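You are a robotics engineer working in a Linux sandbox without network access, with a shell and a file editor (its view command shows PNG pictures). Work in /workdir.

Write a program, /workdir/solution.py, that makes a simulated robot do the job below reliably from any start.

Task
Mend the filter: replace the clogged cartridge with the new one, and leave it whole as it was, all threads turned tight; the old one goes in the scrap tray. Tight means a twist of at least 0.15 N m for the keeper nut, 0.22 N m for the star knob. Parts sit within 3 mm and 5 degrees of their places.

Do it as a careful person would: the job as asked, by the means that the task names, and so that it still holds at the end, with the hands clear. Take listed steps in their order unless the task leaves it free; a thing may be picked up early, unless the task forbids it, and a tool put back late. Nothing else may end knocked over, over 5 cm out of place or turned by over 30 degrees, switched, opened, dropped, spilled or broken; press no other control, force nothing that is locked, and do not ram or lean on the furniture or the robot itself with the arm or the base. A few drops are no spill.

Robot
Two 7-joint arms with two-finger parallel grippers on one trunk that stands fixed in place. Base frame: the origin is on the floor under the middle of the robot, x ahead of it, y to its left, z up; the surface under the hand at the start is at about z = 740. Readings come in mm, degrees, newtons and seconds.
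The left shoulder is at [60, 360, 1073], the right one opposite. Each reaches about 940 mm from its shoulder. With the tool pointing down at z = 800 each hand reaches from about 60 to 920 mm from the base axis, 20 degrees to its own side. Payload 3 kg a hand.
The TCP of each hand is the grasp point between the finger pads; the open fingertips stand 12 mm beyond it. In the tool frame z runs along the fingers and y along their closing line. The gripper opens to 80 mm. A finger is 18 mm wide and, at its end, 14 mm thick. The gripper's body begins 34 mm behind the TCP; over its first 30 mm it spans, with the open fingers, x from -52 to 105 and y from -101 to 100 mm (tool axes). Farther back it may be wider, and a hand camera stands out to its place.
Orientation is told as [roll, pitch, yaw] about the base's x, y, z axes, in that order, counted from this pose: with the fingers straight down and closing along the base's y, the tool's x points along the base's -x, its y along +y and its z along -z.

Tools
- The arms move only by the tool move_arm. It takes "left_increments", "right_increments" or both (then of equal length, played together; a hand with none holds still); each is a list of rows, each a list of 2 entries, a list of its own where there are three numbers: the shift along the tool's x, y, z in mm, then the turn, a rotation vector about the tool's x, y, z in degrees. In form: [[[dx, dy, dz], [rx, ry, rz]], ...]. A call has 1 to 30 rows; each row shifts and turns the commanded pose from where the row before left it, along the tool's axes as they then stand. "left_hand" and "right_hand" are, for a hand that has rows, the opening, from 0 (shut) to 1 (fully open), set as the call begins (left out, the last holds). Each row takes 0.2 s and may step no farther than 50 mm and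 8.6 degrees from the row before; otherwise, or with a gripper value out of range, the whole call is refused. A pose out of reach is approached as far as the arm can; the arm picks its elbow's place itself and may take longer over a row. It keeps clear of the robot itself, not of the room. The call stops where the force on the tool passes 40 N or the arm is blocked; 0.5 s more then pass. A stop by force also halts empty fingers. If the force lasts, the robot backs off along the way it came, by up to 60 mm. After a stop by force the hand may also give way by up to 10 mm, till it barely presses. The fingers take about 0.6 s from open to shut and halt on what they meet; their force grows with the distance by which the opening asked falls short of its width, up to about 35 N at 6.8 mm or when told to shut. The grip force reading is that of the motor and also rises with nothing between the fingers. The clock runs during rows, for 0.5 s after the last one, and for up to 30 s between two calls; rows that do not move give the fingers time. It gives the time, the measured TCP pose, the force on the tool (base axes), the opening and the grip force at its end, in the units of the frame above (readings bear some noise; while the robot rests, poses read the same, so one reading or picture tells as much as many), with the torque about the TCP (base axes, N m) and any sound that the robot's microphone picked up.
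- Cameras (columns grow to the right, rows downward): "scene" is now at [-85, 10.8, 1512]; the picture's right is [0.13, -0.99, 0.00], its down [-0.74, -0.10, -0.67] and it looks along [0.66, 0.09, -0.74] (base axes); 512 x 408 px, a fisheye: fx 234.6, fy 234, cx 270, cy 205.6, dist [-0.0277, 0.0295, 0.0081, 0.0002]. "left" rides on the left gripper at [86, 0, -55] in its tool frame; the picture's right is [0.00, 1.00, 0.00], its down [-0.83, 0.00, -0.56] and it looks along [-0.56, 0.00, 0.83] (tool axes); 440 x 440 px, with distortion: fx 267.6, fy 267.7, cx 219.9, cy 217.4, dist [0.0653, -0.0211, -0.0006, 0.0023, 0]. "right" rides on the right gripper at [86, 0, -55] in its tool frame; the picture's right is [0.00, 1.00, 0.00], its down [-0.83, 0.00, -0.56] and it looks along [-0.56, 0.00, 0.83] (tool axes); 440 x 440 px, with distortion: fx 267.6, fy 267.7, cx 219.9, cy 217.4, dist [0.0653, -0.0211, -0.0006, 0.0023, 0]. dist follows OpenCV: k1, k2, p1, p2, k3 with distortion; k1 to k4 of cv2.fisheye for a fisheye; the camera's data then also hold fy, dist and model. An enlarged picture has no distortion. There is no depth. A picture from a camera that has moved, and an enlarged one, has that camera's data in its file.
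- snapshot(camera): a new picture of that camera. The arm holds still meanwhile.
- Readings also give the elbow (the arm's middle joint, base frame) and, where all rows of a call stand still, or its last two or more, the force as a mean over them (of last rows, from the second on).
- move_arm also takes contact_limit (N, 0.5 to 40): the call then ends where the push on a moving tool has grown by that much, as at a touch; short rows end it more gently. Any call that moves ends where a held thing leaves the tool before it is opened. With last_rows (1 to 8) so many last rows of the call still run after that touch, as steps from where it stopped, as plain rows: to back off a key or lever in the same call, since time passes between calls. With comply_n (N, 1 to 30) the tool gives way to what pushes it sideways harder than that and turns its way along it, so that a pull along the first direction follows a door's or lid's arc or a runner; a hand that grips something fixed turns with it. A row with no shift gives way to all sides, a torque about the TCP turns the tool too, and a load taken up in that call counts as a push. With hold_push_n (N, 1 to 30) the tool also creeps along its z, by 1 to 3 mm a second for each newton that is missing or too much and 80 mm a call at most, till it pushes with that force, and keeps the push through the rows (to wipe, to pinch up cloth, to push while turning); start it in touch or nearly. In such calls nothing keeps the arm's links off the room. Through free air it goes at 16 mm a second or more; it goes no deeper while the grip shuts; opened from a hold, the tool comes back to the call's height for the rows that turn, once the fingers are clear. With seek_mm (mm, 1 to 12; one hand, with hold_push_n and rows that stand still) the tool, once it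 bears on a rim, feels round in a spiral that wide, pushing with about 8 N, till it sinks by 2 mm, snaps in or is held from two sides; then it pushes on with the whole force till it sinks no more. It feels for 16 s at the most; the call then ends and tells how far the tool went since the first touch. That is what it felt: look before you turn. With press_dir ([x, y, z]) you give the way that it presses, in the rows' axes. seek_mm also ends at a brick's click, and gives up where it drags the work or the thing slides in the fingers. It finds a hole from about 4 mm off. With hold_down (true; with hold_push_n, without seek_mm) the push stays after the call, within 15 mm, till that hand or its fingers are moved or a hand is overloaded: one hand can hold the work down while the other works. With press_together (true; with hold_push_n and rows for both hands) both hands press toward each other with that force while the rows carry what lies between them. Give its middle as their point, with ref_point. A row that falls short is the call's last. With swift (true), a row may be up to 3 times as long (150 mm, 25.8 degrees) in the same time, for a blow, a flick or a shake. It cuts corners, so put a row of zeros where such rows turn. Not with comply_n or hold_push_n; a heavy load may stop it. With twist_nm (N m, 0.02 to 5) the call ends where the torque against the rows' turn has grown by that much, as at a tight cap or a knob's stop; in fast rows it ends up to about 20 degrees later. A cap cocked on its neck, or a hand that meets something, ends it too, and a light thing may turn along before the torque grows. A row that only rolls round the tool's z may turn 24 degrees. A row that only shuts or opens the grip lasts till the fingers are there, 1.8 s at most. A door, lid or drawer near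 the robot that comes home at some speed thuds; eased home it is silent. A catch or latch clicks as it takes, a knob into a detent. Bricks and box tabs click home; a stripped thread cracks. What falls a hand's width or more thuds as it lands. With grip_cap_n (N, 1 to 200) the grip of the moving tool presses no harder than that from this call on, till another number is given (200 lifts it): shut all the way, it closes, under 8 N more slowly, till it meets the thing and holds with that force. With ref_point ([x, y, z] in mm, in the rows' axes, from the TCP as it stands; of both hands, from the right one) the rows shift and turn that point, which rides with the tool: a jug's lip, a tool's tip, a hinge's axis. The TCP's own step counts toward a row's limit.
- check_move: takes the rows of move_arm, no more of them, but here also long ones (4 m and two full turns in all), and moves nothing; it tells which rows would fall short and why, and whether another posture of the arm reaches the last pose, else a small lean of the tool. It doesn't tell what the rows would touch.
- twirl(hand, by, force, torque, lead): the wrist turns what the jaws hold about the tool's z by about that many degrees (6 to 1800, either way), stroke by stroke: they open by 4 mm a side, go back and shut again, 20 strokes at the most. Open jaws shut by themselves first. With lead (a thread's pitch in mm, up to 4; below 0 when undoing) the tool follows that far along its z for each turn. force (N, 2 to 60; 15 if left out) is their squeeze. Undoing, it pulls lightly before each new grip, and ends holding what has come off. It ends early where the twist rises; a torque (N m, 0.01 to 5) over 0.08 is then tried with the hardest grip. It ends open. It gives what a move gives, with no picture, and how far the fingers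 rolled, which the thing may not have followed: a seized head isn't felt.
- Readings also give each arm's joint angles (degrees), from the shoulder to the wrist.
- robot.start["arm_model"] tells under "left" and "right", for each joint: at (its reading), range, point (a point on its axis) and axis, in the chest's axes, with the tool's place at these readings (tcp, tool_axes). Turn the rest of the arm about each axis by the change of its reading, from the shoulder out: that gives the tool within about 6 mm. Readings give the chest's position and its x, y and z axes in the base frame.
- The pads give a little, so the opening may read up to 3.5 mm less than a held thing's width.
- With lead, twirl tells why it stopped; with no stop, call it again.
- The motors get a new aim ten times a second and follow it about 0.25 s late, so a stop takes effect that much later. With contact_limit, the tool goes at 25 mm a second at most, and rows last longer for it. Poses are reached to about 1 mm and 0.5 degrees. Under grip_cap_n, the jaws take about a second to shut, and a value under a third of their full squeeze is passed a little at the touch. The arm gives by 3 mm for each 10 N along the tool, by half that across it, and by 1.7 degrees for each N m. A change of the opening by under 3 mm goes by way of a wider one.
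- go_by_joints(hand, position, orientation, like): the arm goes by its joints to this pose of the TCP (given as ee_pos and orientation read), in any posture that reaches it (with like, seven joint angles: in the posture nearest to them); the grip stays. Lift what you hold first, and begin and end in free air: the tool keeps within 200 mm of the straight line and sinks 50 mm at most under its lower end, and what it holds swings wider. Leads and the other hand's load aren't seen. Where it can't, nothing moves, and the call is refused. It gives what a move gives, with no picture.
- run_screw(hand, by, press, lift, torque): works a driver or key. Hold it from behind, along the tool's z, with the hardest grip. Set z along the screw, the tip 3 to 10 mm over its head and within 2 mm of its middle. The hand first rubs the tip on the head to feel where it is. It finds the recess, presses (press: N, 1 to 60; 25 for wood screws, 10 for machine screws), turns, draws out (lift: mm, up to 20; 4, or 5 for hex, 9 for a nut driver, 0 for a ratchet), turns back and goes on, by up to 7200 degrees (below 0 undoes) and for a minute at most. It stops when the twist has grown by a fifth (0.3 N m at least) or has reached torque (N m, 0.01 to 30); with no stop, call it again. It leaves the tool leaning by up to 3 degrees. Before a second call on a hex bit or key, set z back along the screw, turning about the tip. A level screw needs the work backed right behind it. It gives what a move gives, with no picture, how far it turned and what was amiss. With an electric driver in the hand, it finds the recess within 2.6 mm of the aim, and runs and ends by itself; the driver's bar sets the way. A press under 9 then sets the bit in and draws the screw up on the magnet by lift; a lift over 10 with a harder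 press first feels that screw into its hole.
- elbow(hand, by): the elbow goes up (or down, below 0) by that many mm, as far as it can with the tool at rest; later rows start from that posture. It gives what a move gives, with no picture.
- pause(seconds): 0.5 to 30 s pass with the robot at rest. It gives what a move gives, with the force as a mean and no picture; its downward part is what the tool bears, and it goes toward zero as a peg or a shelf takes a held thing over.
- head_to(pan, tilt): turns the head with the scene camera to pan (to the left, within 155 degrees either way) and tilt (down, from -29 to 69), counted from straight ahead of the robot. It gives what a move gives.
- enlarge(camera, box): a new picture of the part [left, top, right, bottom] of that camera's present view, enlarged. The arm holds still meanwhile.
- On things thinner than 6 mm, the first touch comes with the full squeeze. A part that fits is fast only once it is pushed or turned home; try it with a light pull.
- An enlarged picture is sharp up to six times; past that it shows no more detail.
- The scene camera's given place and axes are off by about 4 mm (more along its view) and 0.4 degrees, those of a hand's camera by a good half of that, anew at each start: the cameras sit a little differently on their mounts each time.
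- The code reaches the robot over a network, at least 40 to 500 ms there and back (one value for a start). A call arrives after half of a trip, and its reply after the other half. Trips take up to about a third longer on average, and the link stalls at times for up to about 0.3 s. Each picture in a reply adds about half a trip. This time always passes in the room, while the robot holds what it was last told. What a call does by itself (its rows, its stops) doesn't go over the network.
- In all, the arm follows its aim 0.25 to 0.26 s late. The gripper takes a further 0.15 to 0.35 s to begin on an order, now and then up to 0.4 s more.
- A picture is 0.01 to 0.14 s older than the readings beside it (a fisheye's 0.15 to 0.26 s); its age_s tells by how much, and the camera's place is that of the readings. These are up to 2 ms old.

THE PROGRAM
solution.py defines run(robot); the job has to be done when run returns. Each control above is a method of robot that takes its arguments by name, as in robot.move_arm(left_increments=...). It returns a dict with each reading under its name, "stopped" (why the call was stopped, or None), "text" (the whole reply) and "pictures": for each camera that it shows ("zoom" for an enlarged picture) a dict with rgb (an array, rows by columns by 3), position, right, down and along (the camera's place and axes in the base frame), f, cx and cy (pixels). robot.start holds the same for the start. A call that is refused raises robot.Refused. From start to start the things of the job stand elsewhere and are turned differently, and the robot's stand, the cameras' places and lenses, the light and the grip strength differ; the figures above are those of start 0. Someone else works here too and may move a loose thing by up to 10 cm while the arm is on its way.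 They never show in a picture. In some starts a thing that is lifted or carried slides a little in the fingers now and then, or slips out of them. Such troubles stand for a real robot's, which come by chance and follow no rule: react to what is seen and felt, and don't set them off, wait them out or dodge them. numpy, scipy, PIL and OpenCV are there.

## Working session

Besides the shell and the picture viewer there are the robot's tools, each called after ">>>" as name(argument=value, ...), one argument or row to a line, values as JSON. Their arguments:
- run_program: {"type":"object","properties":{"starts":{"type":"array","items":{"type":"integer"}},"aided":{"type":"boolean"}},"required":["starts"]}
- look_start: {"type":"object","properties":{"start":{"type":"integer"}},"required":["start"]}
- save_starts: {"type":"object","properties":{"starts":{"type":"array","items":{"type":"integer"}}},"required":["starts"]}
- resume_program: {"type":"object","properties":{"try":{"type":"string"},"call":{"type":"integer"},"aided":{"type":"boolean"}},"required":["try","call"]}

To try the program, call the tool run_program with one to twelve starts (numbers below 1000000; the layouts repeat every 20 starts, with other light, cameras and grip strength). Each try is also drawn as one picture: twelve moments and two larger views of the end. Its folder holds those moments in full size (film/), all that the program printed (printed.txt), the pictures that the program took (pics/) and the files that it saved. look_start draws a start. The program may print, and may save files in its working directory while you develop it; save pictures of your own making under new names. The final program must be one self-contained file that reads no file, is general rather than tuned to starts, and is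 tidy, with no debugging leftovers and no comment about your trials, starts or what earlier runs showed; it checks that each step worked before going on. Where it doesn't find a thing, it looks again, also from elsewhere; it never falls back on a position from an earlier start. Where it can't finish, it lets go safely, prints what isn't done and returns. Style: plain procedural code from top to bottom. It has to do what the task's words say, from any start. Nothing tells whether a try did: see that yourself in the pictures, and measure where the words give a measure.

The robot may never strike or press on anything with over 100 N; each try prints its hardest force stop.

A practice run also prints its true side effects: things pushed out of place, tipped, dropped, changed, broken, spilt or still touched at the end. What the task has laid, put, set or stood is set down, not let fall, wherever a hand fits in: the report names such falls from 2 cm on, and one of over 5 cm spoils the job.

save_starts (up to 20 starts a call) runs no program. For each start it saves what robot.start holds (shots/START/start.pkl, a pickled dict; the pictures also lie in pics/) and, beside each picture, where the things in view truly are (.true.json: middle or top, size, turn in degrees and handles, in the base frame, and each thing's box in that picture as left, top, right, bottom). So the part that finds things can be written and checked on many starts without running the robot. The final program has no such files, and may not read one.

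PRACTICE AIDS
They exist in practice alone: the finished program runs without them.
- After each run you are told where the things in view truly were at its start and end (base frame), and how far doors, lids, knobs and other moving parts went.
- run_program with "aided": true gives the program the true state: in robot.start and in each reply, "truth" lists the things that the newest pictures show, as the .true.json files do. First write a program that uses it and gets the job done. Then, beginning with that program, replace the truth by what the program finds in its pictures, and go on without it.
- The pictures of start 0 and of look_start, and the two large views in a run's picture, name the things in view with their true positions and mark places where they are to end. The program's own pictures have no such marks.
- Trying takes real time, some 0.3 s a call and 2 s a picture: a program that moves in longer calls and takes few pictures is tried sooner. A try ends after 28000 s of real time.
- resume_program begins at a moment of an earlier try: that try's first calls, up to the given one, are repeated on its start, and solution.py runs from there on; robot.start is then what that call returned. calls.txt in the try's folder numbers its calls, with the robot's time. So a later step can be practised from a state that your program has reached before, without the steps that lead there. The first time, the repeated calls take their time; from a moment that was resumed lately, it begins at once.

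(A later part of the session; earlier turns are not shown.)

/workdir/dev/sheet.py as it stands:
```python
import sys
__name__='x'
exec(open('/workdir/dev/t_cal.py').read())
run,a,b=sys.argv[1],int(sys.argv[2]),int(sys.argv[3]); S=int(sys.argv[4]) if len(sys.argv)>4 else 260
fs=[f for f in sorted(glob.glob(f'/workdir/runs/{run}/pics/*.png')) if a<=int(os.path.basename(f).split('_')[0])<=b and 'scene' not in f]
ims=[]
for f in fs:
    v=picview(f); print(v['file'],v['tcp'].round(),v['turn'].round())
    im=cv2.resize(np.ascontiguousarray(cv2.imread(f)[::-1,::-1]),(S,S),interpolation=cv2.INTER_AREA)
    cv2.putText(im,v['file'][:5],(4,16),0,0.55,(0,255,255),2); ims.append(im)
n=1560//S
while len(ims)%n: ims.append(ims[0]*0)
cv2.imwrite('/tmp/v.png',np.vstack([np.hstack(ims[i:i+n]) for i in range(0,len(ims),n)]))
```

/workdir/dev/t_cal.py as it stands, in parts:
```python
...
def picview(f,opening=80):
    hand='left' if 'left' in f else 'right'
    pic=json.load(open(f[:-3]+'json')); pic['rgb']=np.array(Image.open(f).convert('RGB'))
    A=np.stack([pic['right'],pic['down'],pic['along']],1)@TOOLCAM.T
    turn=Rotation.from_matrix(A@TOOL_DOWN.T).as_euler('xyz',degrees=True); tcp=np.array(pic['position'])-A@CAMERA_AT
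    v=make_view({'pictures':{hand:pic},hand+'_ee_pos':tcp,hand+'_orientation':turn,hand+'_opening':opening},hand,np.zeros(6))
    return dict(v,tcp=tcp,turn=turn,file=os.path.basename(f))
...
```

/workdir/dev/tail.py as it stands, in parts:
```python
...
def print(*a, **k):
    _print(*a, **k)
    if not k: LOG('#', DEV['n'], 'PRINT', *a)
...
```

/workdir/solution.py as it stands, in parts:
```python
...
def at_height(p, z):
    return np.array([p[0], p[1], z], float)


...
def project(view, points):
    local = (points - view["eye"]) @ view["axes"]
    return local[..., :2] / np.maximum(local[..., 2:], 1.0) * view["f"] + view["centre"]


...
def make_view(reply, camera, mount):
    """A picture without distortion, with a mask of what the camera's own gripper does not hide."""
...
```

>>> run_program(
  starts=[171,172,173,174,175,176,177,178,179,180],
)

```text
start 171: the program ran to its end; ended at 1624 s after 683 calls; force stops 0; side effects: none; picture: runs/034_start171/film.png
truly, at the start (base frame, mm): new cartridge middle [592.0, 263.0, 765.0], turned -52.0 degrees; carbon block middle [735.0, 100.0, 838.0], turned -90.0 degrees; filter bowl middle [735.0, 100.0, 833.0], turned -90.0 degrees; sealing collar middle [735.0, 100.0, 901.0], turned -90.0 degrees; star knob middle [735.0, 100.0, 914.0], turned -90.0 degrees; clogged cartridge middle [735.0, 100.0, 795.0], turned -90.0 degrees; scrap top [750.0, -170.0, 744.0], turned -90.0 degrees; scrap tray middle [750.0, -170.0, 752.0], turned -90.0 degrees
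truly, at the end (base frame, mm): new cartridge middle [735.0, 101.0, 795.0], turned -51.0 degrees; carbon block middle [735.0, 102.0, 838.0], turned -87.0 degrees; filter bowl middle [735.0, 100.0, 833.0], turned -91.0 degrees; sealing collar middle [735.0, 100.0, 901.0], turned -82.0 degrees; star knob middle [735.0, 100.0, 914.0], turned -81.0 degrees; clogged cartridge middle [750.0, -185.0, 769.0], turned -83.0 degrees; scrap top [750.0, -170.0, 744.0], turned -90.0 degrees
The keeper nut is tight: 0.36 N m.
The star knob is tight: 0.41 N m.
The filter is whole and tight, with the new cartridge; the clogged one is in the tray.

start 172: the program ran to its end; ended at 1507 s after 643 calls; force stops 0; side effects: none; picture: runs/034_start172/film.png
truly, at the start (base frame, mm): new cartridge middle [641.0, 89.0, 765.0], turned -87.0 degrees; carbon block middle [685.0, 0.0, 838.0], turned -90.0 degrees; filter bowl middle [685.0, 0.0, 833.0], turned -90.0 degrees; sealing collar middle [685.0, 0.0, 901.0], turned -90.0 degrees; star knob middle [685.0, 0.0, 914.0], turned -90.0 degrees; clogged cartridge middle [685.0, 0.0, 795.0], turned -90.0 degrees; scrap top [700.0, -270.0, 744.0], turned -90.0 degrees
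truly, at the end (base frame, mm): new cartridge middle [685.0, 0.0, 795.0], turned -87.0 degrees; carbon block middle [685.0, 2.0, 838.0], turned -86.0 degrees; filter bowl middle [685.0, -1.0, 833.0], turned -91.0 degrees; star knob middle [685.0, 0.0, 914.0], turned -111.0 degrees; clogged cartridge middle [702.0, -285.0, 769.0], turned -83.0 degrees; scrap top [700.0, -270.0, 744.0], turned -90.0 degrees
The keeper nut is tight: 0.40 N m.
The star knob is tight: 0.38 N m.
The filter is whole and tight, with the new cartridge; the clogged one is in the tray.

start 173: the program ran to its end; ended at 1499 s after 676 calls; force stops 0; side effects: none; picture: runs/034_start173/film.png
truly, at the start (base frame, mm): new cartridge middle [559.0, 68.0, 765.0], turned -168.0 degrees; carbon block middle [685.0, 100.0, 838.0], turned -90.0 degrees; filter bowl middle [685.0, 100.0, 833.0], turned -90.0 degrees; sealing collar middle [685.0, 100.0, 901.0], turned -90.0 degrees; keeper nut middle [685.0, 100.0, 863.0], turned -90.0 degrees; star knob middle [685.0, 100.0, 914.0], turned -90.0 degrees; clogged cartridge middle [685.0, 100.0, 795.0], turned -90.0 degrees; scrap top [700.0, -170.0, 744.0], turned -90.0 degrees; scrap tray middle [700.0, -170.0, 752.0], turned -90.0 degrees
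truly, at the end (base frame, mm): new cartridge middle [685.0, 100.0, 795.0], turned -168.0 degrees; carbon block middle [686.0, 100.0, 838.0], turned -91.0 degrees; filter bowl middle [685.0, 100.0, 833.0], turned -91.0 degrees; star knob middle [685.0, 100.0, 914.0], turned -85.0 degrees; clogged cartridge middle [697.0, -183.0, 769.0], turned -80.0 degrees; scrap top [700.0, -170.0, 744.0], turned -90.0 degrees
The keeper nut is tight: 0.33 N m.
The star knob is tight: 0.43 N m.
The filter is whole and tight, with the new cartridge; the clogged one is in the tray.

start 174: the program ran to its end; ended at 1564 s after 687 calls; force stops 0; side effects: none; picture: runs/034_start174/film.png
truly, at the start (base frame, mm): new cartridge middle [485.0, 120.0, 765.0], turned -49.0 degrees; carbon block middle [685.0, 50.0, 838.0], turned -90.0 degrees; filter bowl middle [685.0, 50.0, 833.0], turned -90.0 degrees; sealing collar middle [685.0, 50.0, 901.0], turned -90.0 degrees; star knob middle [685.0, 50.0, 914.0], turned -90.0 degrees; clogged cartridge middle [685.0, 50.0, 795.0], turned -90.0 degrees; scrap top [700.0, -220.0, 744.0], turned -90.0 degrees
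truly, at the end (base frame, mm): new cartridge middle [685.0, 51.0, 795.0], turned -51.0 degrees; carbon block middle [684.0, 51.0, 838.0], turned -90.0 degrees; filter bowl middle [686.0, 51.0, 833.0], turned -93.0 degrees; star knob middle [685.0, 50.0, 914.0], turned -110.0 degrees; clogged cartridge middle [700.0, -235.0, 769.0], turned -83.0 degrees; scrap top [700.0, -220.0, 744.0], turned -90.0 degrees
Setback: the star knob slipped out of the fingers.
Setback: the filter bowl slipped out of the fingers.
The keeper nut is tight: 0.31 N m.
The star knob is tight: 0.43 N m.
The filter is whole and tight, with the new cartridge; the clogged one is in the tray.

start 175: the program ran to its end; ended at 1519 s after 628 calls; force stops 0; side effects: none; picture: runs/034_start175/film.png
truly, at the start (base frame, mm): new cartridge middle [705.0, 145.0, 765.0], turned -46.0 degrees; carbon block middle [685.0, 0.0, 838.0], turned -90.0 degrees; filter bowl middle [685.0, 0.0, 833.0], turned -90.0 degrees; sealing collar middle [685.0, 0.0, 901.0], turned -90.0 degrees; keeper nut middle [685.0, 0.0, 863.0], turned -90.0 degrees; star knob middle [685.0, 0.0, 914.0], turned -90.0 degrees; clogged cartridge middle [685.0, 0.0, 795.0], turned -90.0 degrees; scrap top [700.0, -270.0, 744.0], turned -90.0 degrees; scrap tray middle [700.0, -270.0, 752.0], turned -90.0 degrees
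truly, at the end (base frame, mm): new cartridge middle [686.0, 1.0, 795.0], turned -46.0 degrees; carbon block middle [685.0, 0.0, 838.0], turned -91.0 degrees; filter bowl middle [685.0, 0.0, 833.0], turned -91.0 degrees; star knob middle [685.0, 0.0, 914.0], turned -90.0 degrees; clogged cartridge middle [700.0, -283.0, 769.0], turned -83.0 degrees; scrap top [700.0, -270.0, 744.0], turned -90.0 degrees
The keeper nut is tight: 0.32 N m.
The star knob is tight: 0.50 N m.
The filter is whole and tight, with the new cartridge; the clogged one is in the tray.

start 176: the program ran to its end; ended at 1595 s after 731 calls; force stops 0; side effects: none; picture: runs/034_start176/film.png
truly, at the start (base frame, mm): new cartridge middle [652.0, 224.0, 765.0], turned -97.0 degrees; carbon block middle [685.0, 100.0, 838.0], turned -90.0 degrees; filter bowl middle [685.0, 100.0, 833.0], turned -90.0 degrees; sealing collar middle [685.0, 100.0, 901.0], turned -90.0 degrees; star knob middle [685.0, 100.0, 914.0], turned -90.0 degrees; clogged cartridge middle [685.0, 100.0, 795.0], turned -90.0 degrees; scrap top [700.0, -170.0, 744.0], turned -90.0 degrees; scrap tray middle [700.0, -170.0, 752.0], turned -90.0 degrees
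truly, at the end (base frame, mm): new cartridge middle [685.0, 100.0, 795.0], turned -103.0 degrees; carbon block middle [685.0, 101.0, 838.0], turned -88.0 degrees; filter bowl middle [685.0, 100.0, 833.0], turned -91.0 degrees; star knob middle [685.0, 100.0, 914.0], turned -104.0 degrees; clogged cartridge middle [699.0, -186.0, 769.0], turned -83.0 degrees; scrap top [700.0, -170.0, 744.0], turned -90.0 degrees
Setback: the new cartridge slipped out of the fingers.
The keeper nut is tight: 0.41 N m.
The star knob is tight: 0.49 N m.
The filter is whole and tight, with the new cartridge; the clogged one is in the tray.

start 177: the program ran to its end; ended at 1565 s after 678 calls; force stops 0; side effects: none; picture: runs/034_start177/film.png
truly, at the start (base frame, mm): new cartridge middle [644.0, 245.0, 765.0], turned 127.0 degrees; carbon block middle [635.0, 100.0, 838.0], turned -90.0 degrees; filter bowl middle [635.0, 100.0, 833.0], turned -90.0 degrees; sealing collar middle [635.0, 100.0, 901.0], turned -90.0 degrees; star knob middle [635.0, 100.0, 914.0], turned -90.0 degrees; clogged cartridge middle [635.0, 100.0, 795.0], turned -90.0 degrees; scrap top [650.0, -170.0, 744.0], turned -90.0 degrees; scrap tray middle [650.0, -170.0, 752.0], turned -90.0 degrees
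truly, at the end (base frame, mm): new cartridge middle [636.0, 100.0, 795.0], turned 125.0 degrees; carbon block middle [636.0, 101.0, 838.0], turned -91.0 degrees; filter bowl middle [634.0, 100.0, 833.0], turned -91.0 degrees; star knob middle [635.0, 100.0, 914.0], turned -78.0 degrees; clogged cartridge middle [652.0, -186.0, 769.0], turned -83.0 degrees; scrap top [650.0, -170.0, 744.0], turned -90.0 degrees
The keeper nut is tight: 0.50 N m.
The star knob is tight: 0.39 N m.
The filter is whole and tight, with the new cartridge; the clogged one is in the tray.

start 178: the program ran to its end; ended at 1559 s after 639 calls; force stops 0; side effects: none; picture: runs/034_start178/film.png
truly, at the start (base frame, mm): new cartridge middle [655.0, 168.0, 765.0], turned 40.0 degrees; carbon block middle [685.0, 0.0, 838.0], turned -90.0 degrees; filter bowl middle [685.0, 0.0, 833.0], turned -90.0 degrees; sealing collar middle [685.0, 0.0, 901.0], turned -90.0 degrees; star knob middle [685.0, 0.0, 914.0], turned -90.0 degrees; clogged cartridge middle [685.0, 0.0, 795.0], turned -90.0 degrees; scrap top [700.0, -270.0, 744.0], turned -90.0 degrees
truly, at the end (base frame, mm): new cartridge middle [685.0, 0.0, 795.0], turned 37.0 degrees; carbon block middle [684.0, 1.0, 838.0], turned -91.0 degrees; filter bowl middle [686.0, 1.0, 833.0], turned -91.0 degrees; sealing collar middle [685.0, 1.0, 901.0], turned -91.0 degrees; star knob middle [685.0, 0.0, 914.0], turned -93.0 degrees; clogged cartridge middle [702.0, -286.0, 769.0], turned -82.0 degrees; scrap top [700.0, -270.0, 744.0], turned -90.0 degrees
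The keeper nut is tight: 0.35 N m.
The star knob is tight: 0.45 N m.
The filter is whole and tight, with the new cartridge; the clogged one is in the tray.

start 179: the program ran to its end; ended at 1821 s after 751 calls; force stops 0; side effects: none; picture: runs/034_start179/film.png
truly, at the start (base frame, mm): new cartridge middle [545.0, 196.0, 765.0], turned 142.0 degrees; carbon block middle [635.0, -50.0, 838.0], turned -90.0 degrees; filter bowl middle [635.0, -50.0, 833.0], turned -90.0 degrees; sealing collar middle [635.0, -50.0, 901.0], turned -90.0 degrees; star knob middle [635.0, -50.0, 914.0], turned -90.0 degrees; clogged cartridge middle [635.0, -50.0, 795.0], turned -90.0 degrees; scrap top [650.0, -320.0, 744.0], turned -90.0 degrees; scrap tray middle [650.0, -320.0, 752.0], turned -90.0 degrees
truly, at the end (base frame, mm): new cartridge middle [636.0, -50.0, 795.0], turned 143.0 degrees; carbon block middle [635.0, -49.0, 838.0], turned -88.0 degrees; filter bowl middle [635.0, -51.0, 833.0], turned -90.0 degrees; sealing collar middle [634.0, -49.0, 901.0], turned -99.0 degrees; star knob middle [635.0, -50.0, 914.0], turned -78.0 degrees; clogged cartridge middle [649.0, -333.0, 769.0], turned -84.0 degrees; scrap top [650.0, -320.0, 744.0], turned -90.0 degrees
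The keeper nut is tight: 0.34 N m.
Setback: the sealing collar slipped out of the fingers.
The star knob is tight: 0.39 N m.
The filter is whole and tight, with the new cartridge; the clogged one is in the tray.

start 180: the program ran to its end; ended at 1637 s after 655 calls; force stops 0; side effects: none; picture: runs/034_start180/film.png
truly, at the start (base frame, mm): new cartridge middle [655.0, 235.0, 765.0], turned 123.0 degrees; carbon block middle [685.0, 0.0, 838.0], turned -90.0 degrees; filter bowl middle [685.0, 0.0, 833.0], turned -90.0 degrees; sealing collar middle [685.0, 0.0, 901.0], turned -90.0 degrees; star knob middle [685.0, 0.0, 914.0], turned -90.0 degrees; clogged cartridge middle [685.0, 0.0, 795.0], turned -90.0 degrees; scrap top [700.0, -270.0, 744.0], turned -90.0 degrees
truly, at the end (base frame, mm): new cartridge middle [685.0, 1.0, 795.0], turned 122.0 degrees; carbon block middle [685.0, 0.0, 838.0], turned -90.0 degrees; filter bowl middle [686.0, 0.0, 833.0], turned -90.0 degrees; star knob middle [685.0, 0.0, 914.0], turned -90.0 degrees; clogged cartridge middle [703.0, -285.0, 769.0], turned -83.0 degrees; scrap top [700.0, -270.0, 744.0], turned -90.0 degrees
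The keeper nut is tight: 0.38 N m.
The star knob is tight: 0.38 N m.
The filter is whole and tight, with the new cartridge; the clogged one is in the tray.
```

>>> run_program(
  starts=[181,182,183,184,185,186,187,188,189,190],
)

```text
start 181: the program ran to its end; ended at 1538 s after 665 calls; force stops 0; side effects: none; picture: runs/035_start181/film.png
truly, at the start (base frame, mm): new cartridge middle [714.0, 367.0, 765.0], turned 49.0 degrees; carbon block middle [685.0, 50.0, 838.0], turned -90.0 degrees; filter bowl middle [685.0, 50.0, 833.0], turned -90.0 degrees; sealing collar middle [685.0, 50.0, 901.0], turned -90.0 degrees; star knob middle [685.0, 50.0, 914.0], turned -90.0 degrees; clogged cartridge middle [685.0, 50.0, 795.0], turned -90.0 degrees; scrap top [700.0, -220.0, 744.0], turned -90.0 degrees
truly, at the end (base frame, mm): new cartridge middle [685.0, 50.0, 795.0], turned 57.0 degrees; carbon block middle [685.0, 51.0, 838.0], turned -90.0 degrees; filter bowl middle [684.0, 50.0, 833.0], turned -91.0 degrees; star knob middle [685.0, 50.0, 914.0], turned -87.0 degrees; clogged cartridge middle [697.0, -233.0, 769.0], turned -83.0 degrees; scrap top [700.0, -220.0, 744.0], turned -90.0 degrees
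The keeper nut is tight: 0.32 N m.
The star knob is tight: 0.38 N m.
The filter is whole and tight, with the new cartridge; the clogged one is in the tray.

start 182: the program ran to its end; ended at 1534 s after 727 calls; force stops 0; side effects: none; picture: runs/035_start182/film.png
truly, at the start (base frame, mm): new cartridge middle [711.0, 149.0, 765.0], turned -49.0 degrees; carbon block middle [685.0, 50.0, 838.0], turned -90.0 degrees; filter bowl middle [685.0, 50.0, 833.0], turned -90.0 degrees; sealing collar middle [685.0, 50.0, 901.0], turned -90.0 degrees; star knob middle [685.0, 50.0, 914.0], turned -90.0 degrees; clogged cartridge middle [685.0, 50.0, 795.0], turned -90.0 degrees; scrap top [700.0, -220.0, 744.0], turned -90.0 degrees
truly, at the end (base frame, mm): new cartridge middle [685.0, 50.0, 795.0], turned -51.0 degrees; carbon block middle [685.0, 51.0, 838.0], turned -90.0 degrees; filter bowl middle [684.0, 50.0, 833.0], turned -90.0 degrees; sealing collar middle [685.0, 51.0, 901.0], turned -92.0 degrees; star knob middle [685.0, 50.0, 914.0], turned -99.0 degrees; clogged cartridge middle [702.0, -239.0, 769.0], turned -83.0 degrees; scrap top [700.0, -220.0, 744.0], turned -90.0 degrees
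The keeper nut is tight: 0.35 N m.
The star knob is tight: 0.51 N m.
The filter is whole and tight, with the new cartridge; the clogged one is in the tray.

start 183: the program ran to its end; ended at 1541 s after 737 calls; force stops 0; side effects: none; picture: runs/035_start183/film.png
truly, at the start (base frame, mm): new cartridge middle [744.0, 147.0, 765.0], turned -101.0 degrees; carbon block middle [685.0, 0.0, 838.0], turned -90.0 degrees; filter bowl middle [685.0, 0.0, 833.0], turned -90.0 degrees; sealing collar middle [685.0, 0.0, 901.0], turned -90.0 degrees; star knob middle [685.0, 0.0, 914.0], turned -90.0 degrees; clogged cartridge middle [685.0, 0.0, 795.0], turned -90.0 degrees; scrap top [700.0, -270.0, 744.0], turned -90.0 degrees
truly, at the end (base frame, mm): new cartridge middle [685.0, 1.0, 795.0], turned -102.0 degrees; carbon block middle [685.0, 0.0, 838.0], turned -56.0 degrees; filter bowl middle [685.0, 1.0, 833.0], turned -90.0 degrees; sealing collar middle [685.0, 0.0, 901.0], turned -91.0 degrees; star knob middle [685.0, 0.0, 914.0], turned -73.0 degrees; clogged cartridge middle [704.0, -284.0, 769.0], turned -77.0 degrees; scrap top [700.0, -270.0, 744.0], turned -90.0 degrees
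Setback: the carbon block slipped out of the fingers.
The keeper nut is tight: 0.36 N m.
The star knob is tight: 0.39 N m.
The filter is whole and tight, with the new cartridge; the clogged one is in the tray.

start 184: the program ran to its end; ended at 1780 s after 678 calls; force stops 0; side effects: none; picture: runs/035_start184/film.png
truly, at the start (base frame, mm): new cartridge middle [678.0, 385.0, 765.0], turned -104.0 degrees; carbon block middle [685.0, 100.0, 838.0], turned -90.0 degrees; filter bowl middle [685.0, 100.0, 833.0], turned -90.0 degrees; sealing collar middle [685.0, 100.0, 901.0], turned -90.0 degrees; star knob middle [685.0, 100.0, 914.0], turned -90.0 degrees; clogged cartridge middle [685.0, 100.0, 795.0], turned -90.0 degrees; scrap top [700.0, -170.0, 744.0], turned -90.0 degrees; scrap tray middle [700.0, -170.0, 752.0], turned -90.0 degrees
truly, at the end (base frame, mm): new cartridge middle [684.0, 100.0, 795.0], turned -105.0 degrees; carbon block middle [685.0, 100.0, 838.0], turned -90.0 degrees; filter bowl middle [686.0, 101.0, 833.0], turned -91.0 degrees; star knob middle [685.0, 100.0, 914.0], turned -88.0 degrees; clogged cartridge middle [701.0, -182.0, 769.0], turned -82.0 degrees; scrap top [700.0, -170.0, 744.0], turned -90.0 degrees
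The keeper nut is tight: 0.32 N m.
Setback: the fingers did not get the sealing collar.
The star knob is tight: 0.45 N m.
The filter is whole and tight, with the new cartridge; the clogged one is in the tray.

start 185: the program ran to its end; ended at 1602 s after 799 calls; force stops 0; side effects: none; picture: runs/035_start185/film.png
truly, at the start (base frame, mm): new cartridge middle [511.0, 215.0, 765.0], turned -130.0 degrees; carbon block middle [635.0, 150.0, 838.0], turned -90.0 degrees; filter bowl middle [635.0, 150.0, 833.0], turned -90.0 degrees; sealing collar middle [635.0, 150.0, 901.0], turned -90.0 degrees; star knob middle [635.0, 150.0, 914.0], turned -90.0 degrees; clogged cartridge middle [635.0, 150.0, 795.0], turned -90.0 degrees; scrap top [650.0, -120.0, 744.0], turned -90.0 degrees; scrap tray middle [650.0, -120.0, 752.0], turned -90.0 degrees
truly, at the end (base frame, mm): new cartridge middle [635.0, 151.0, 795.0], turned -130.0 degrees; carbon block middle [635.0, 149.0, 838.0], turned -64.0 degrees; filter bowl middle [636.0, 150.0, 833.0], turned -96.0 degrees; star knob middle [635.0, 150.0, 914.0], turned -54.0 degrees; clogged cartridge middle [650.0, -135.0, 769.0], turned -82.0 degrees; scrap top [650.0, -120.0, 744.0], turned -90.0 degrees
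Setback: the sealing collar slipped out of the fingers.
Setback: the filter bowl slipped out of the fingers.
Setback: the carbon block slipped out of the fingers.
The keeper nut is tight: 0.35 N m.
Setback: the star knob slipped out of the fingers.
The star knob is tight: 0.43 N m.
The filter is whole and tight, with the new cartridge; the clogged one is in the tray.

start 186: the program ran to its end; ended at 1526 s after 684 calls; force stops 0; side effects: none; picture: runs/035_start186/film.png
truly, at the start (base frame, mm): new cartridge middle [625.0, 236.0, 765.0], turned -62.0 degrees; carbon block middle [635.0, 50.0, 838.0], turned -90.0 degrees; filter bowl middle [635.0, 50.0, 833.0], turned -90.0 degrees; sealing collar middle [635.0, 50.0, 901.0], turned -90.0 degrees; star knob middle [635.0, 50.0, 914.0], turned -90.0 degrees; clogged cartridge middle [635.0, 50.0, 795.0], turned -90.0 degrees; scrap top [650.0, -220.0, 744.0], turned -90.0 degrees; scrap tray middle [650.0, -220.0, 752.0], turned -90.0 degrees; leaflet middle [836.0, 373.0, 873.0], turned -76.0 degrees
truly, at the end (base frame, mm): new cartridge middle [634.0, 51.0, 795.0], turned -63.0 degrees; carbon block middle [634.0, 50.0, 838.0], turned -88.0 degrees; filter bowl middle [636.0, 50.0, 833.0], turned -91.0 degrees; star knob middle [635.0, 50.0, 914.0], turned -89.0 degrees; clogged cartridge middle [647.0, -237.0, 769.0], turned -93.0 degrees; scrap top [650.0, -220.0, 744.0], turned -90.0 degrees
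The keeper nut is tight: 0.31 N m.
The star knob is tight: 0.38 N m.
The filter is whole and tight, with the new cartridge; the clogged one is in the tray.

start 187: the program ran to its end; ended at 1605 s after 689 calls; force stops 0; side effects: none; picture: runs/035_start187/film.png
truly, at the start (base frame, mm): new cartridge middle [812.0, 176.0, 765.0], turned -159.0 degrees; carbon block middle [735.0, 50.0, 838.0], turned -90.0 degrees; filter bowl middle [735.0, 50.0, 833.0], turned -90.0 degrees; sealing collar middle [735.0, 50.0, 901.0], turned -90.0 degrees; keeper nut middle [735.0, 50.0, 863.0], turned -90.0 degrees; star knob middle [735.0, 50.0, 914.0], turned -90.0 degrees; clogged cartridge middle [735.0, 50.0, 795.0], turned -90.0 degrees; scrap top [750.0, -220.0, 744.0], turned -90.0 degrees; scrap tray middle [750.0, -220.0, 752.0], turned -90.0 degrees
truly, at the end (base frame, mm): new cartridge middle [735.0, 50.0, 795.0], turned -159.0 degrees; carbon block middle [736.0, 51.0, 838.0], turned -90.0 degrees; filter bowl middle [735.0, 50.0, 833.0], turned -91.0 degrees; star knob middle [735.0, 50.0, 914.0], turned -83.0 degrees; clogged cartridge middle [750.0, -235.0, 769.0], turned -83.0 degrees; scrap top [750.0, -220.0, 744.0], turned -90.0 degrees
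The keeper nut is tight: 0.32 N m.
The star knob is tight: 0.46 N m.
The filter is whole and tight, with the new cartridge; the clogged one is in the tray.

start 188: the program ran to its end; ended at 1555 s after 654 calls; force stops 0; side effects: none; picture: runs/035_start188/film.png
truly, at the start (base frame, mm): new cartridge middle [792.0, 146.0, 765.0], turned 12.0 degrees; carbon block middle [635.0, 50.0, 838.0], turned -90.0 degrees; filter bowl middle [635.0, 50.0, 833.0], turned -90.0 degrees; sealing collar middle [635.0, 50.0, 901.0], turned -90.0 degrees; star knob middle [635.0, 50.0, 914.0], turned -90.0 degrees; clogged cartridge middle [635.0, 50.0, 795.0], turned -90.0 degrees; scrap top [650.0, -220.0, 744.0], turned -90.0 degrees; scrap tray middle [650.0, -220.0, 752.0], turned -90.0 degrees
truly, at the end (base frame, mm): new cartridge middle [634.0, 50.0, 795.0], turned 12.0 degrees; carbon block middle [636.0, 50.0, 838.0], turned -90.0 degrees; filter bowl middle [634.0, 50.0, 833.0], turned -91.0 degrees; star knob middle [635.0, 50.0, 914.0], turned -74.0 degrees; clogged cartridge middle [650.0, -235.0, 769.0], turned -83.0 degrees; scrap top [650.0, -220.0, 744.0], turned -90.0 degrees
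The keeper nut is tight: 0.40 N m.
The star knob is tight: 0.44 N m.
The filter is whole and tight, with the new cartridge; the clogged one is in the tray.

start 189: the program ran to its end; ended at 1437 s after 654 calls; force stops 0; side effects: none; picture: runs/035_start189/film.png
truly, at the start (base frame, mm): new cartridge middle [627.0, 226.0, 765.0], turned -162.0 degrees; carbon block middle [635.0, 50.0, 838.0], turned -90.0 degrees; filter bowl middle [635.0, 50.0, 833.0], turned -90.0 degrees; sealing collar middle [635.0, 50.0, 901.0], turned -90.0 degrees; star knob middle [635.0, 50.0, 914.0], turned -90.0 degrees; clogged cartridge middle [635.0, 50.0, 795.0], turned -90.0 degrees; scrap top [650.0, -220.0, 744.0], turned -90.0 degrees
truly, at the end (base frame, mm): new cartridge middle [636.0, 50.0, 795.0], turned -154.0 degrees; carbon block middle [634.0, 51.0, 838.0], turned -90.0 degrees; filter bowl middle [636.0, 50.0, 833.0], turned -90.0 degrees; star knob middle [635.0, 50.0, 914.0], turned -69.0 degrees; clogged cartridge middle [657.0, -235.0, 769.0], turned -83.0 degrees; scrap top [650.0, -220.0, 744.0], turned -90.0 degrees
The keeper nut is tight: 0.32 N m.
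The star knob is tight: 0.41 N m.
The filter is whole and tight, with the new cartridge; the clogged one is in the tray.

start 190: the program ran to its end; ended at 1510 s after 705 calls; force stops 0; side effects: none; picture: runs/035_start190/film.png
truly, at the start (base frame, mm): new cartridge middle [684.0, 368.0, 765.0], turned 132.0 degrees; carbon block middle [635.0, 50.0, 838.0], turned -90.0 degrees; filter bowl middle [635.0, 50.0, 833.0], turned -90.0 degrees; sealing collar middle [635.0, 50.0, 901.0], turned -90.0 degrees; star knob middle [635.0, 50.0, 914.0], turned -90.0 degrees; clogged cartridge middle [635.0, 50.0, 795.0], turned -90.0 degrees; scrap top [650.0, -220.0, 744.0], turned -90.0 degrees; scrap tray middle [650.0, -220.0, 752.0], turned -90.0 degrees
truly, at the end (base frame, mm): new cartridge middle [634.0, 51.0, 795.0], turned 132.0 degrees; carbon block middle [635.0, 51.0, 838.0], turned -91.0 degrees; filter bowl middle [635.0, 49.0, 833.0], turned -90.0 degrees; star knob middle [635.0, 50.0, 914.0], turned -86.0 degrees; clogged cartridge middle [652.0, -233.0, 769.0], turned -84.0 degrees; scrap top [650.0, -220.0, 744.0], turned -90.0 degrees
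Setback: the star knob slipped out of the fingers.
The keeper nut is tight: 0.38 N m.
Setback: the sealing collar slipped out of the fingers.
The star knob is tight: 0.43 N m.
The filter is whole and tight, with the new cartridge; the clogged one is in the tray.
```

```bash
cd /workdir; cp solution.py dev/good_035.py; ls runs/035_start184/film; cat > /tmp/chk.py <<'E'
__name__='x'
exec(open('/workdir/dev/t_cal.py').read())
ims=[]
for run in sorted(glob.glob('/workdir/runs/03[45]_*')):
    fs=[f for f in sorted(glob.glob(run+'/pics/*.png')) if 'scene' not in f]
    V=[picview(f) for f in fs[4:10]]; rod=np.mean([v['tcp'] for v in V],0)
    # last pictures taken with a part held before the rod: bowl (nut shows) and knob (collar shows)
    P=[picview(f) for f in fs[-45:]]
    pre=[v for v in P if abs(v['tcp'][0]-rod[0]+85)<8 and abs(v['tcp'][1]-rod[1])<8 and abs(v['turn'][1])<5]
    row=[]
    for v in ([v for v in pre if v['tcp'][2]>1040][-1],pre[-1]):
        c=project(v,at_height(rod,860)); hh=75 if v['tcp'][2]>1040 else 120; k=150/2/hh
        A=np.array([[k,0,-k*(c[0]-hh)],[0,k,-k*(c[1]-hh)]])
        row.append(cv2.warpAffine((255*(v['rgb']/255)**.7).astype(np.uint8),A,(150,150),flags=cv2.INTER_AREA)[::-1,::-1,::-1])
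    im=np.ascontiguousarray(np.hstack(row)); cv2.putText(im,run[-3:],(4,145),0,0.55,(0,255,255),2); ims.append(im)
cv2.imwrite('/tmp/w.png',np.vstack([np.hstack(ims[i:i+5]) for i in range(0,20,5)]))
E
python3 /tmp/chk.py; a=$(ls runs/035_start184/pics | grep png | tail -15 | head -1 | cut -d_ -f1); python3 dev/sheet.py 035_start184 $a 999 195
```

```text
00_0s.png
01_46s.png
02_96s.png
03_160s.png
04_258s.png
05_405s.png
06_641s.png
07_795s.png
08_981s.png
09_1218s.png
10_1503s.png
11_1780s.png
558_left.png [421. 400. 869.] [  0.  -0. -23.]
563_left.png [ 603.   98. 1066.] [  0.  -0. -23.]
583_left.png [602. 240. 775.] [  0.  -0. -23.]
594_left.png [466. 282. 909.] [  0.  -0. -23.]
597_left.png [ 659. -144.  933.] [ -0.  -0. -40.]
600_left.png [508. 193. 967.] [-0. -1. 27.]
603_left.png [516. 298. 840.] [-0. -0. 28.]
607_left.png [528. 303. 777.] [ -0.   0. -83.]
611_left.png [528. 303. 756.] [  0.  -0. -83.]
616_left.png [603. 100. 952.] [  0.  -0. -23.]
632_left.png [523. 256. 782.] [ -0.  -0. -23.]
637_left.png [522. 258. 756.] [ -0.  -0. -22.]
642_left.png [601.  99. 954.] [ -0.  -0. -23.]
738_left.png [ 659. -145.  931.] [  0.  -0. -40.]
741_left.png [ 640. -113.  935.] [  0.  -0. -40.]Traceback (most recent call last):
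  File "/tmp/chk.py", line 11, in <module>
    for v in ([v for v in pre if v['tcp'][2]>1040][-1],pre[-1]):
              ~~~~~~~~~~~~~~~~~~~~~~~~~~~~~~~~~~~~^^^^
IndexError: list index out of range
```

View /tmp/w.png

```text
The path /tmp/w.png does not exist. Please provide a valid path.
```

View /tmp/v.png

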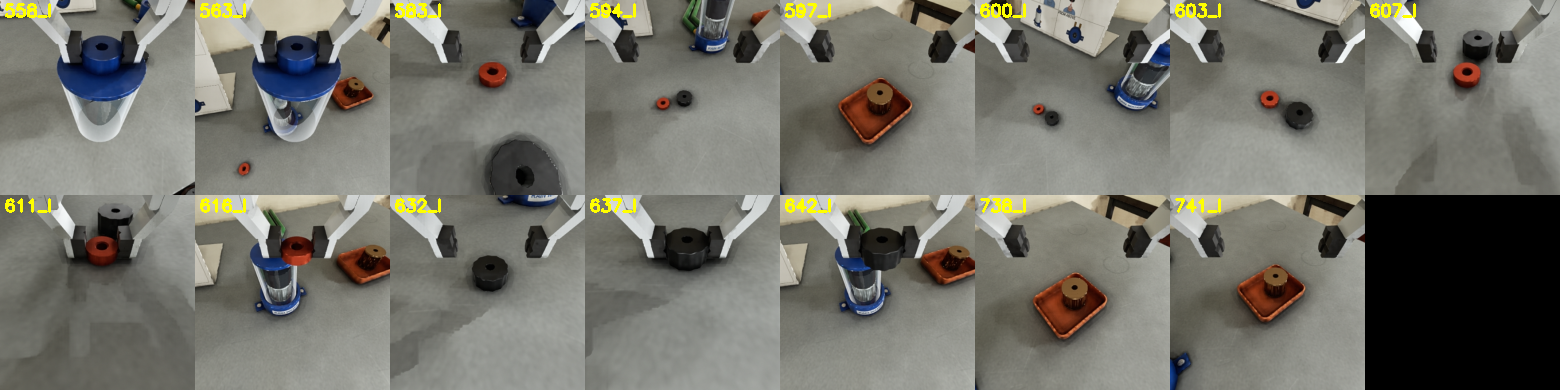

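```bash
cd /workdir; cat > /tmp/chk.py <<'E'
__name__='x'
exec(open('/workdir/dev/t_cal.py').read())
ims=[]
for run in sorted(glob.glob('/workdir/runs/03[45]_*')):
    fs=[f for f in sorted(glob.glob(run+'/pics/*.png'),key=lambda f:int(os.path.basename(f).split('_')[0])) if 'scene' not in f]
    rod=np.median([picview(f)['tcp'] for f in fs[4:9]],0)
    P=[picview(f) for f in fs[-50:]]
    pre=[v for v in P if abs(v['tcp'][0]-rod[0]+85)<10 and abs(v['tcp'][1]-rod[1])<10 and abs(v['turn'][1])<5 and v['tcp'][2]>1040]
    a=np.zeros((170,110,3),np.uint8)
    if pre:
        v=pre[-1]; c=project(v,at_height(rod,835)); k=1.6
        A=np.array([[k,0,55-k*c[0]],[0,k,85-k*c[1]]])
        a=cv2.warpAffine((255*(v['rgb']/255)**.8).astype(np.uint8),A,(110,170),flags=cv2.INTER_CUBIC)[::-1,::-1,::-1]
    end=sorted(glob.glob(run+'/film/*.png'))[-1]; sc=sorted(glob.glob(run+'/pics/*scene.json'))[-1]
    pic=json.load(open(sc)); pic['rgb']=np.array(Image.open(end).convert('RGB'))[:408,:512]
    v=make_view({'pictures':{'scene':pic}},'scene',np.zeros(6)); c=project(v,at_height(rod,790)+[-40,-80,0]); k=1.3
    A=np.array([[k,0,100-k*c[0]],[0,k,70-k*c[1]]])
    b=cv2.warpAffine((255*(v['rgb']/255)**.7).astype(np.uint8),A,(200,170),flags=cv2.INTER_CUBIC)[...,::-1]
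    im=np.ascontiguousarray(np.hstack([a,b])); cv2.putText(im,run[-3:],(114,165),0,0.55,(0,255,255),2); ims.append(im)
cv2.imwrite('/tmp/w.png',np.vstack([np.hstack(ims[i:i+5]) for i in range(0,20,5)]))
E
python3 /tmp/chk.py; cmp solution.py runs/035_start190/solution.py && echo same; grep -nE "NOTE|open\(|pickle|truth|imwrite|\.save" solution.py; grep -n "#" solution.py | grep -v -- "-----"; cat runs/03[45]_*/printed.txt | grep Setback | sort | uniq -c; grep -l slipped runs/03[45]_*/printed.txt | wc -l; grep -h "nut is" runs/03[45]_*/printed.txt | sort | sed -n '1p;$p'; grep -h "knob is" runs/03[45]_*/printed.txt | sort | sed -n '1p;$p'
python3 - <<'E'
import ast,collections
t=ast.parse(open('/workdir/solution.py').read())
loads=collections.Counter(n.id for n in ast.walk(t) if isinstance(n,ast.Name) and isinstance(n.ctx,ast.Load))
for f in t.body:
    if isinstance(f,ast.FunctionDef):
        if not loads[f.name] and f.name!='run': print('unused fn',f.name)
        l={n.id for n in ast.walk(f) if isinstance(n,ast.Name) and isinstance(n.ctx,ast.Load)}
        s={n.id for n in ast.walk(f) if isinstance(n,ast.Name) and isinstance(n.ctx,ast.Store)}|{a.arg for a in f.args.args}
        if s-l-{'_'}: print(f.name,s-l-{'_'})
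E
```

```text
same
32:# drums: (radius, from, to) of the opaque cylinders, the one with the hole first; seat: height of the
33:# foot over the table when fitted; hold: height of the TCP over the foot; pitch: lean of the hand;
34:# lead, thread, tight: a thread's pitch, its length and the twist that the task asks for.
48:LANE = np.array([-175.0, 0.0, 0.0])  # from the rod to where both hands get at the new cartridge
52:# The map of the table, as seen from above.
1103:    # A part that touches early time and again hangs lower than the camera shows.
1134:        # Near the wall on the hand's side, the box under the palm stays outside the tray.
1227:        # A leaning hand's camera looks straight down on the part, and cannot see that it hangs lower.
      2 Setback: the carbon block slipped out of the fingers.
      2 Setback: the filter bowl slipped out of the fingers.
      1 Setback: the fingers did not get the sealing collar.
      1 Setback: the new cartridge slipped out of the fingers.
      3 Setback: the sealing collar slipped out of the fingers.
      3 Setback: the star knob slipped out of the fingers.
6
The keeper nut is tight: 0.31 N m.
The keeper nut is tight: 0.50 N m.
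The star knob is tight: 0.38 N m.
The star knob is tight: 0.51 N m.
```

View /tmp/w.png

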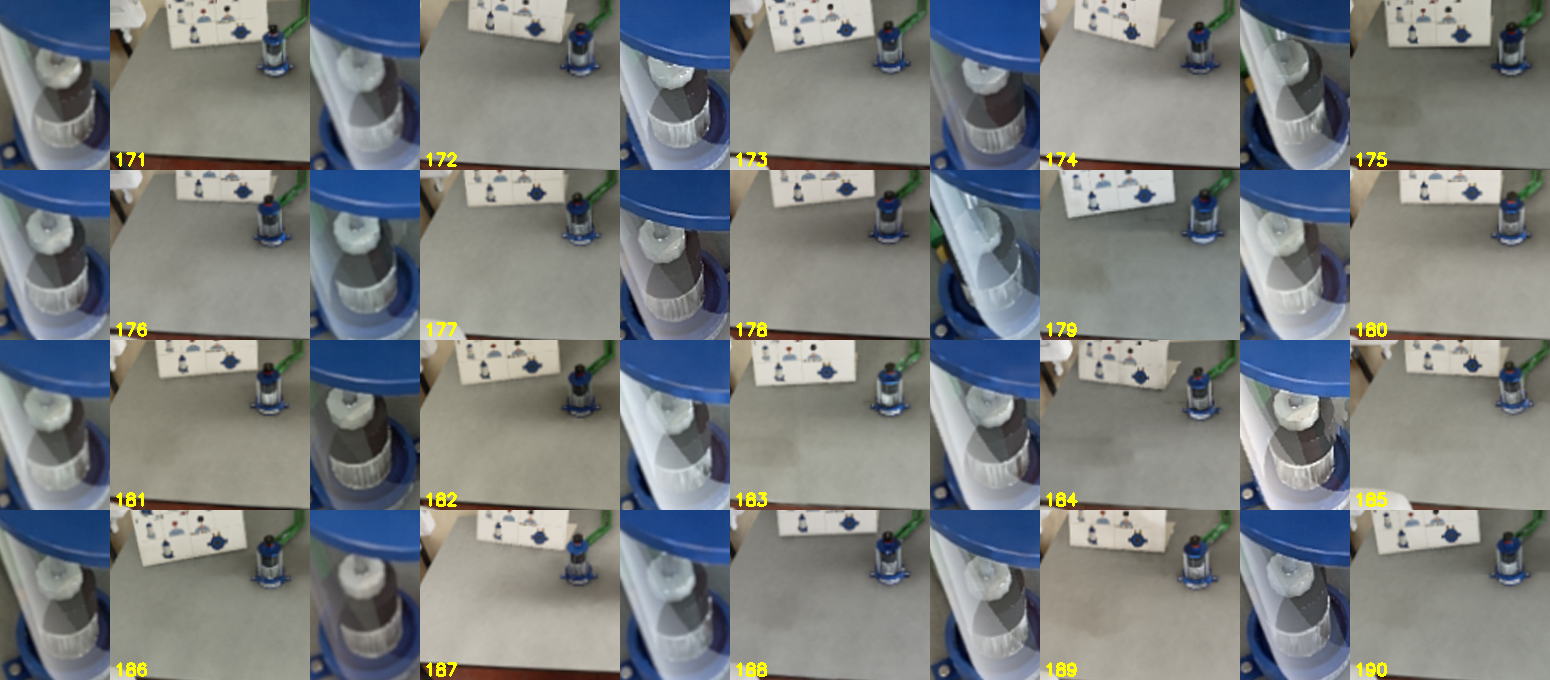

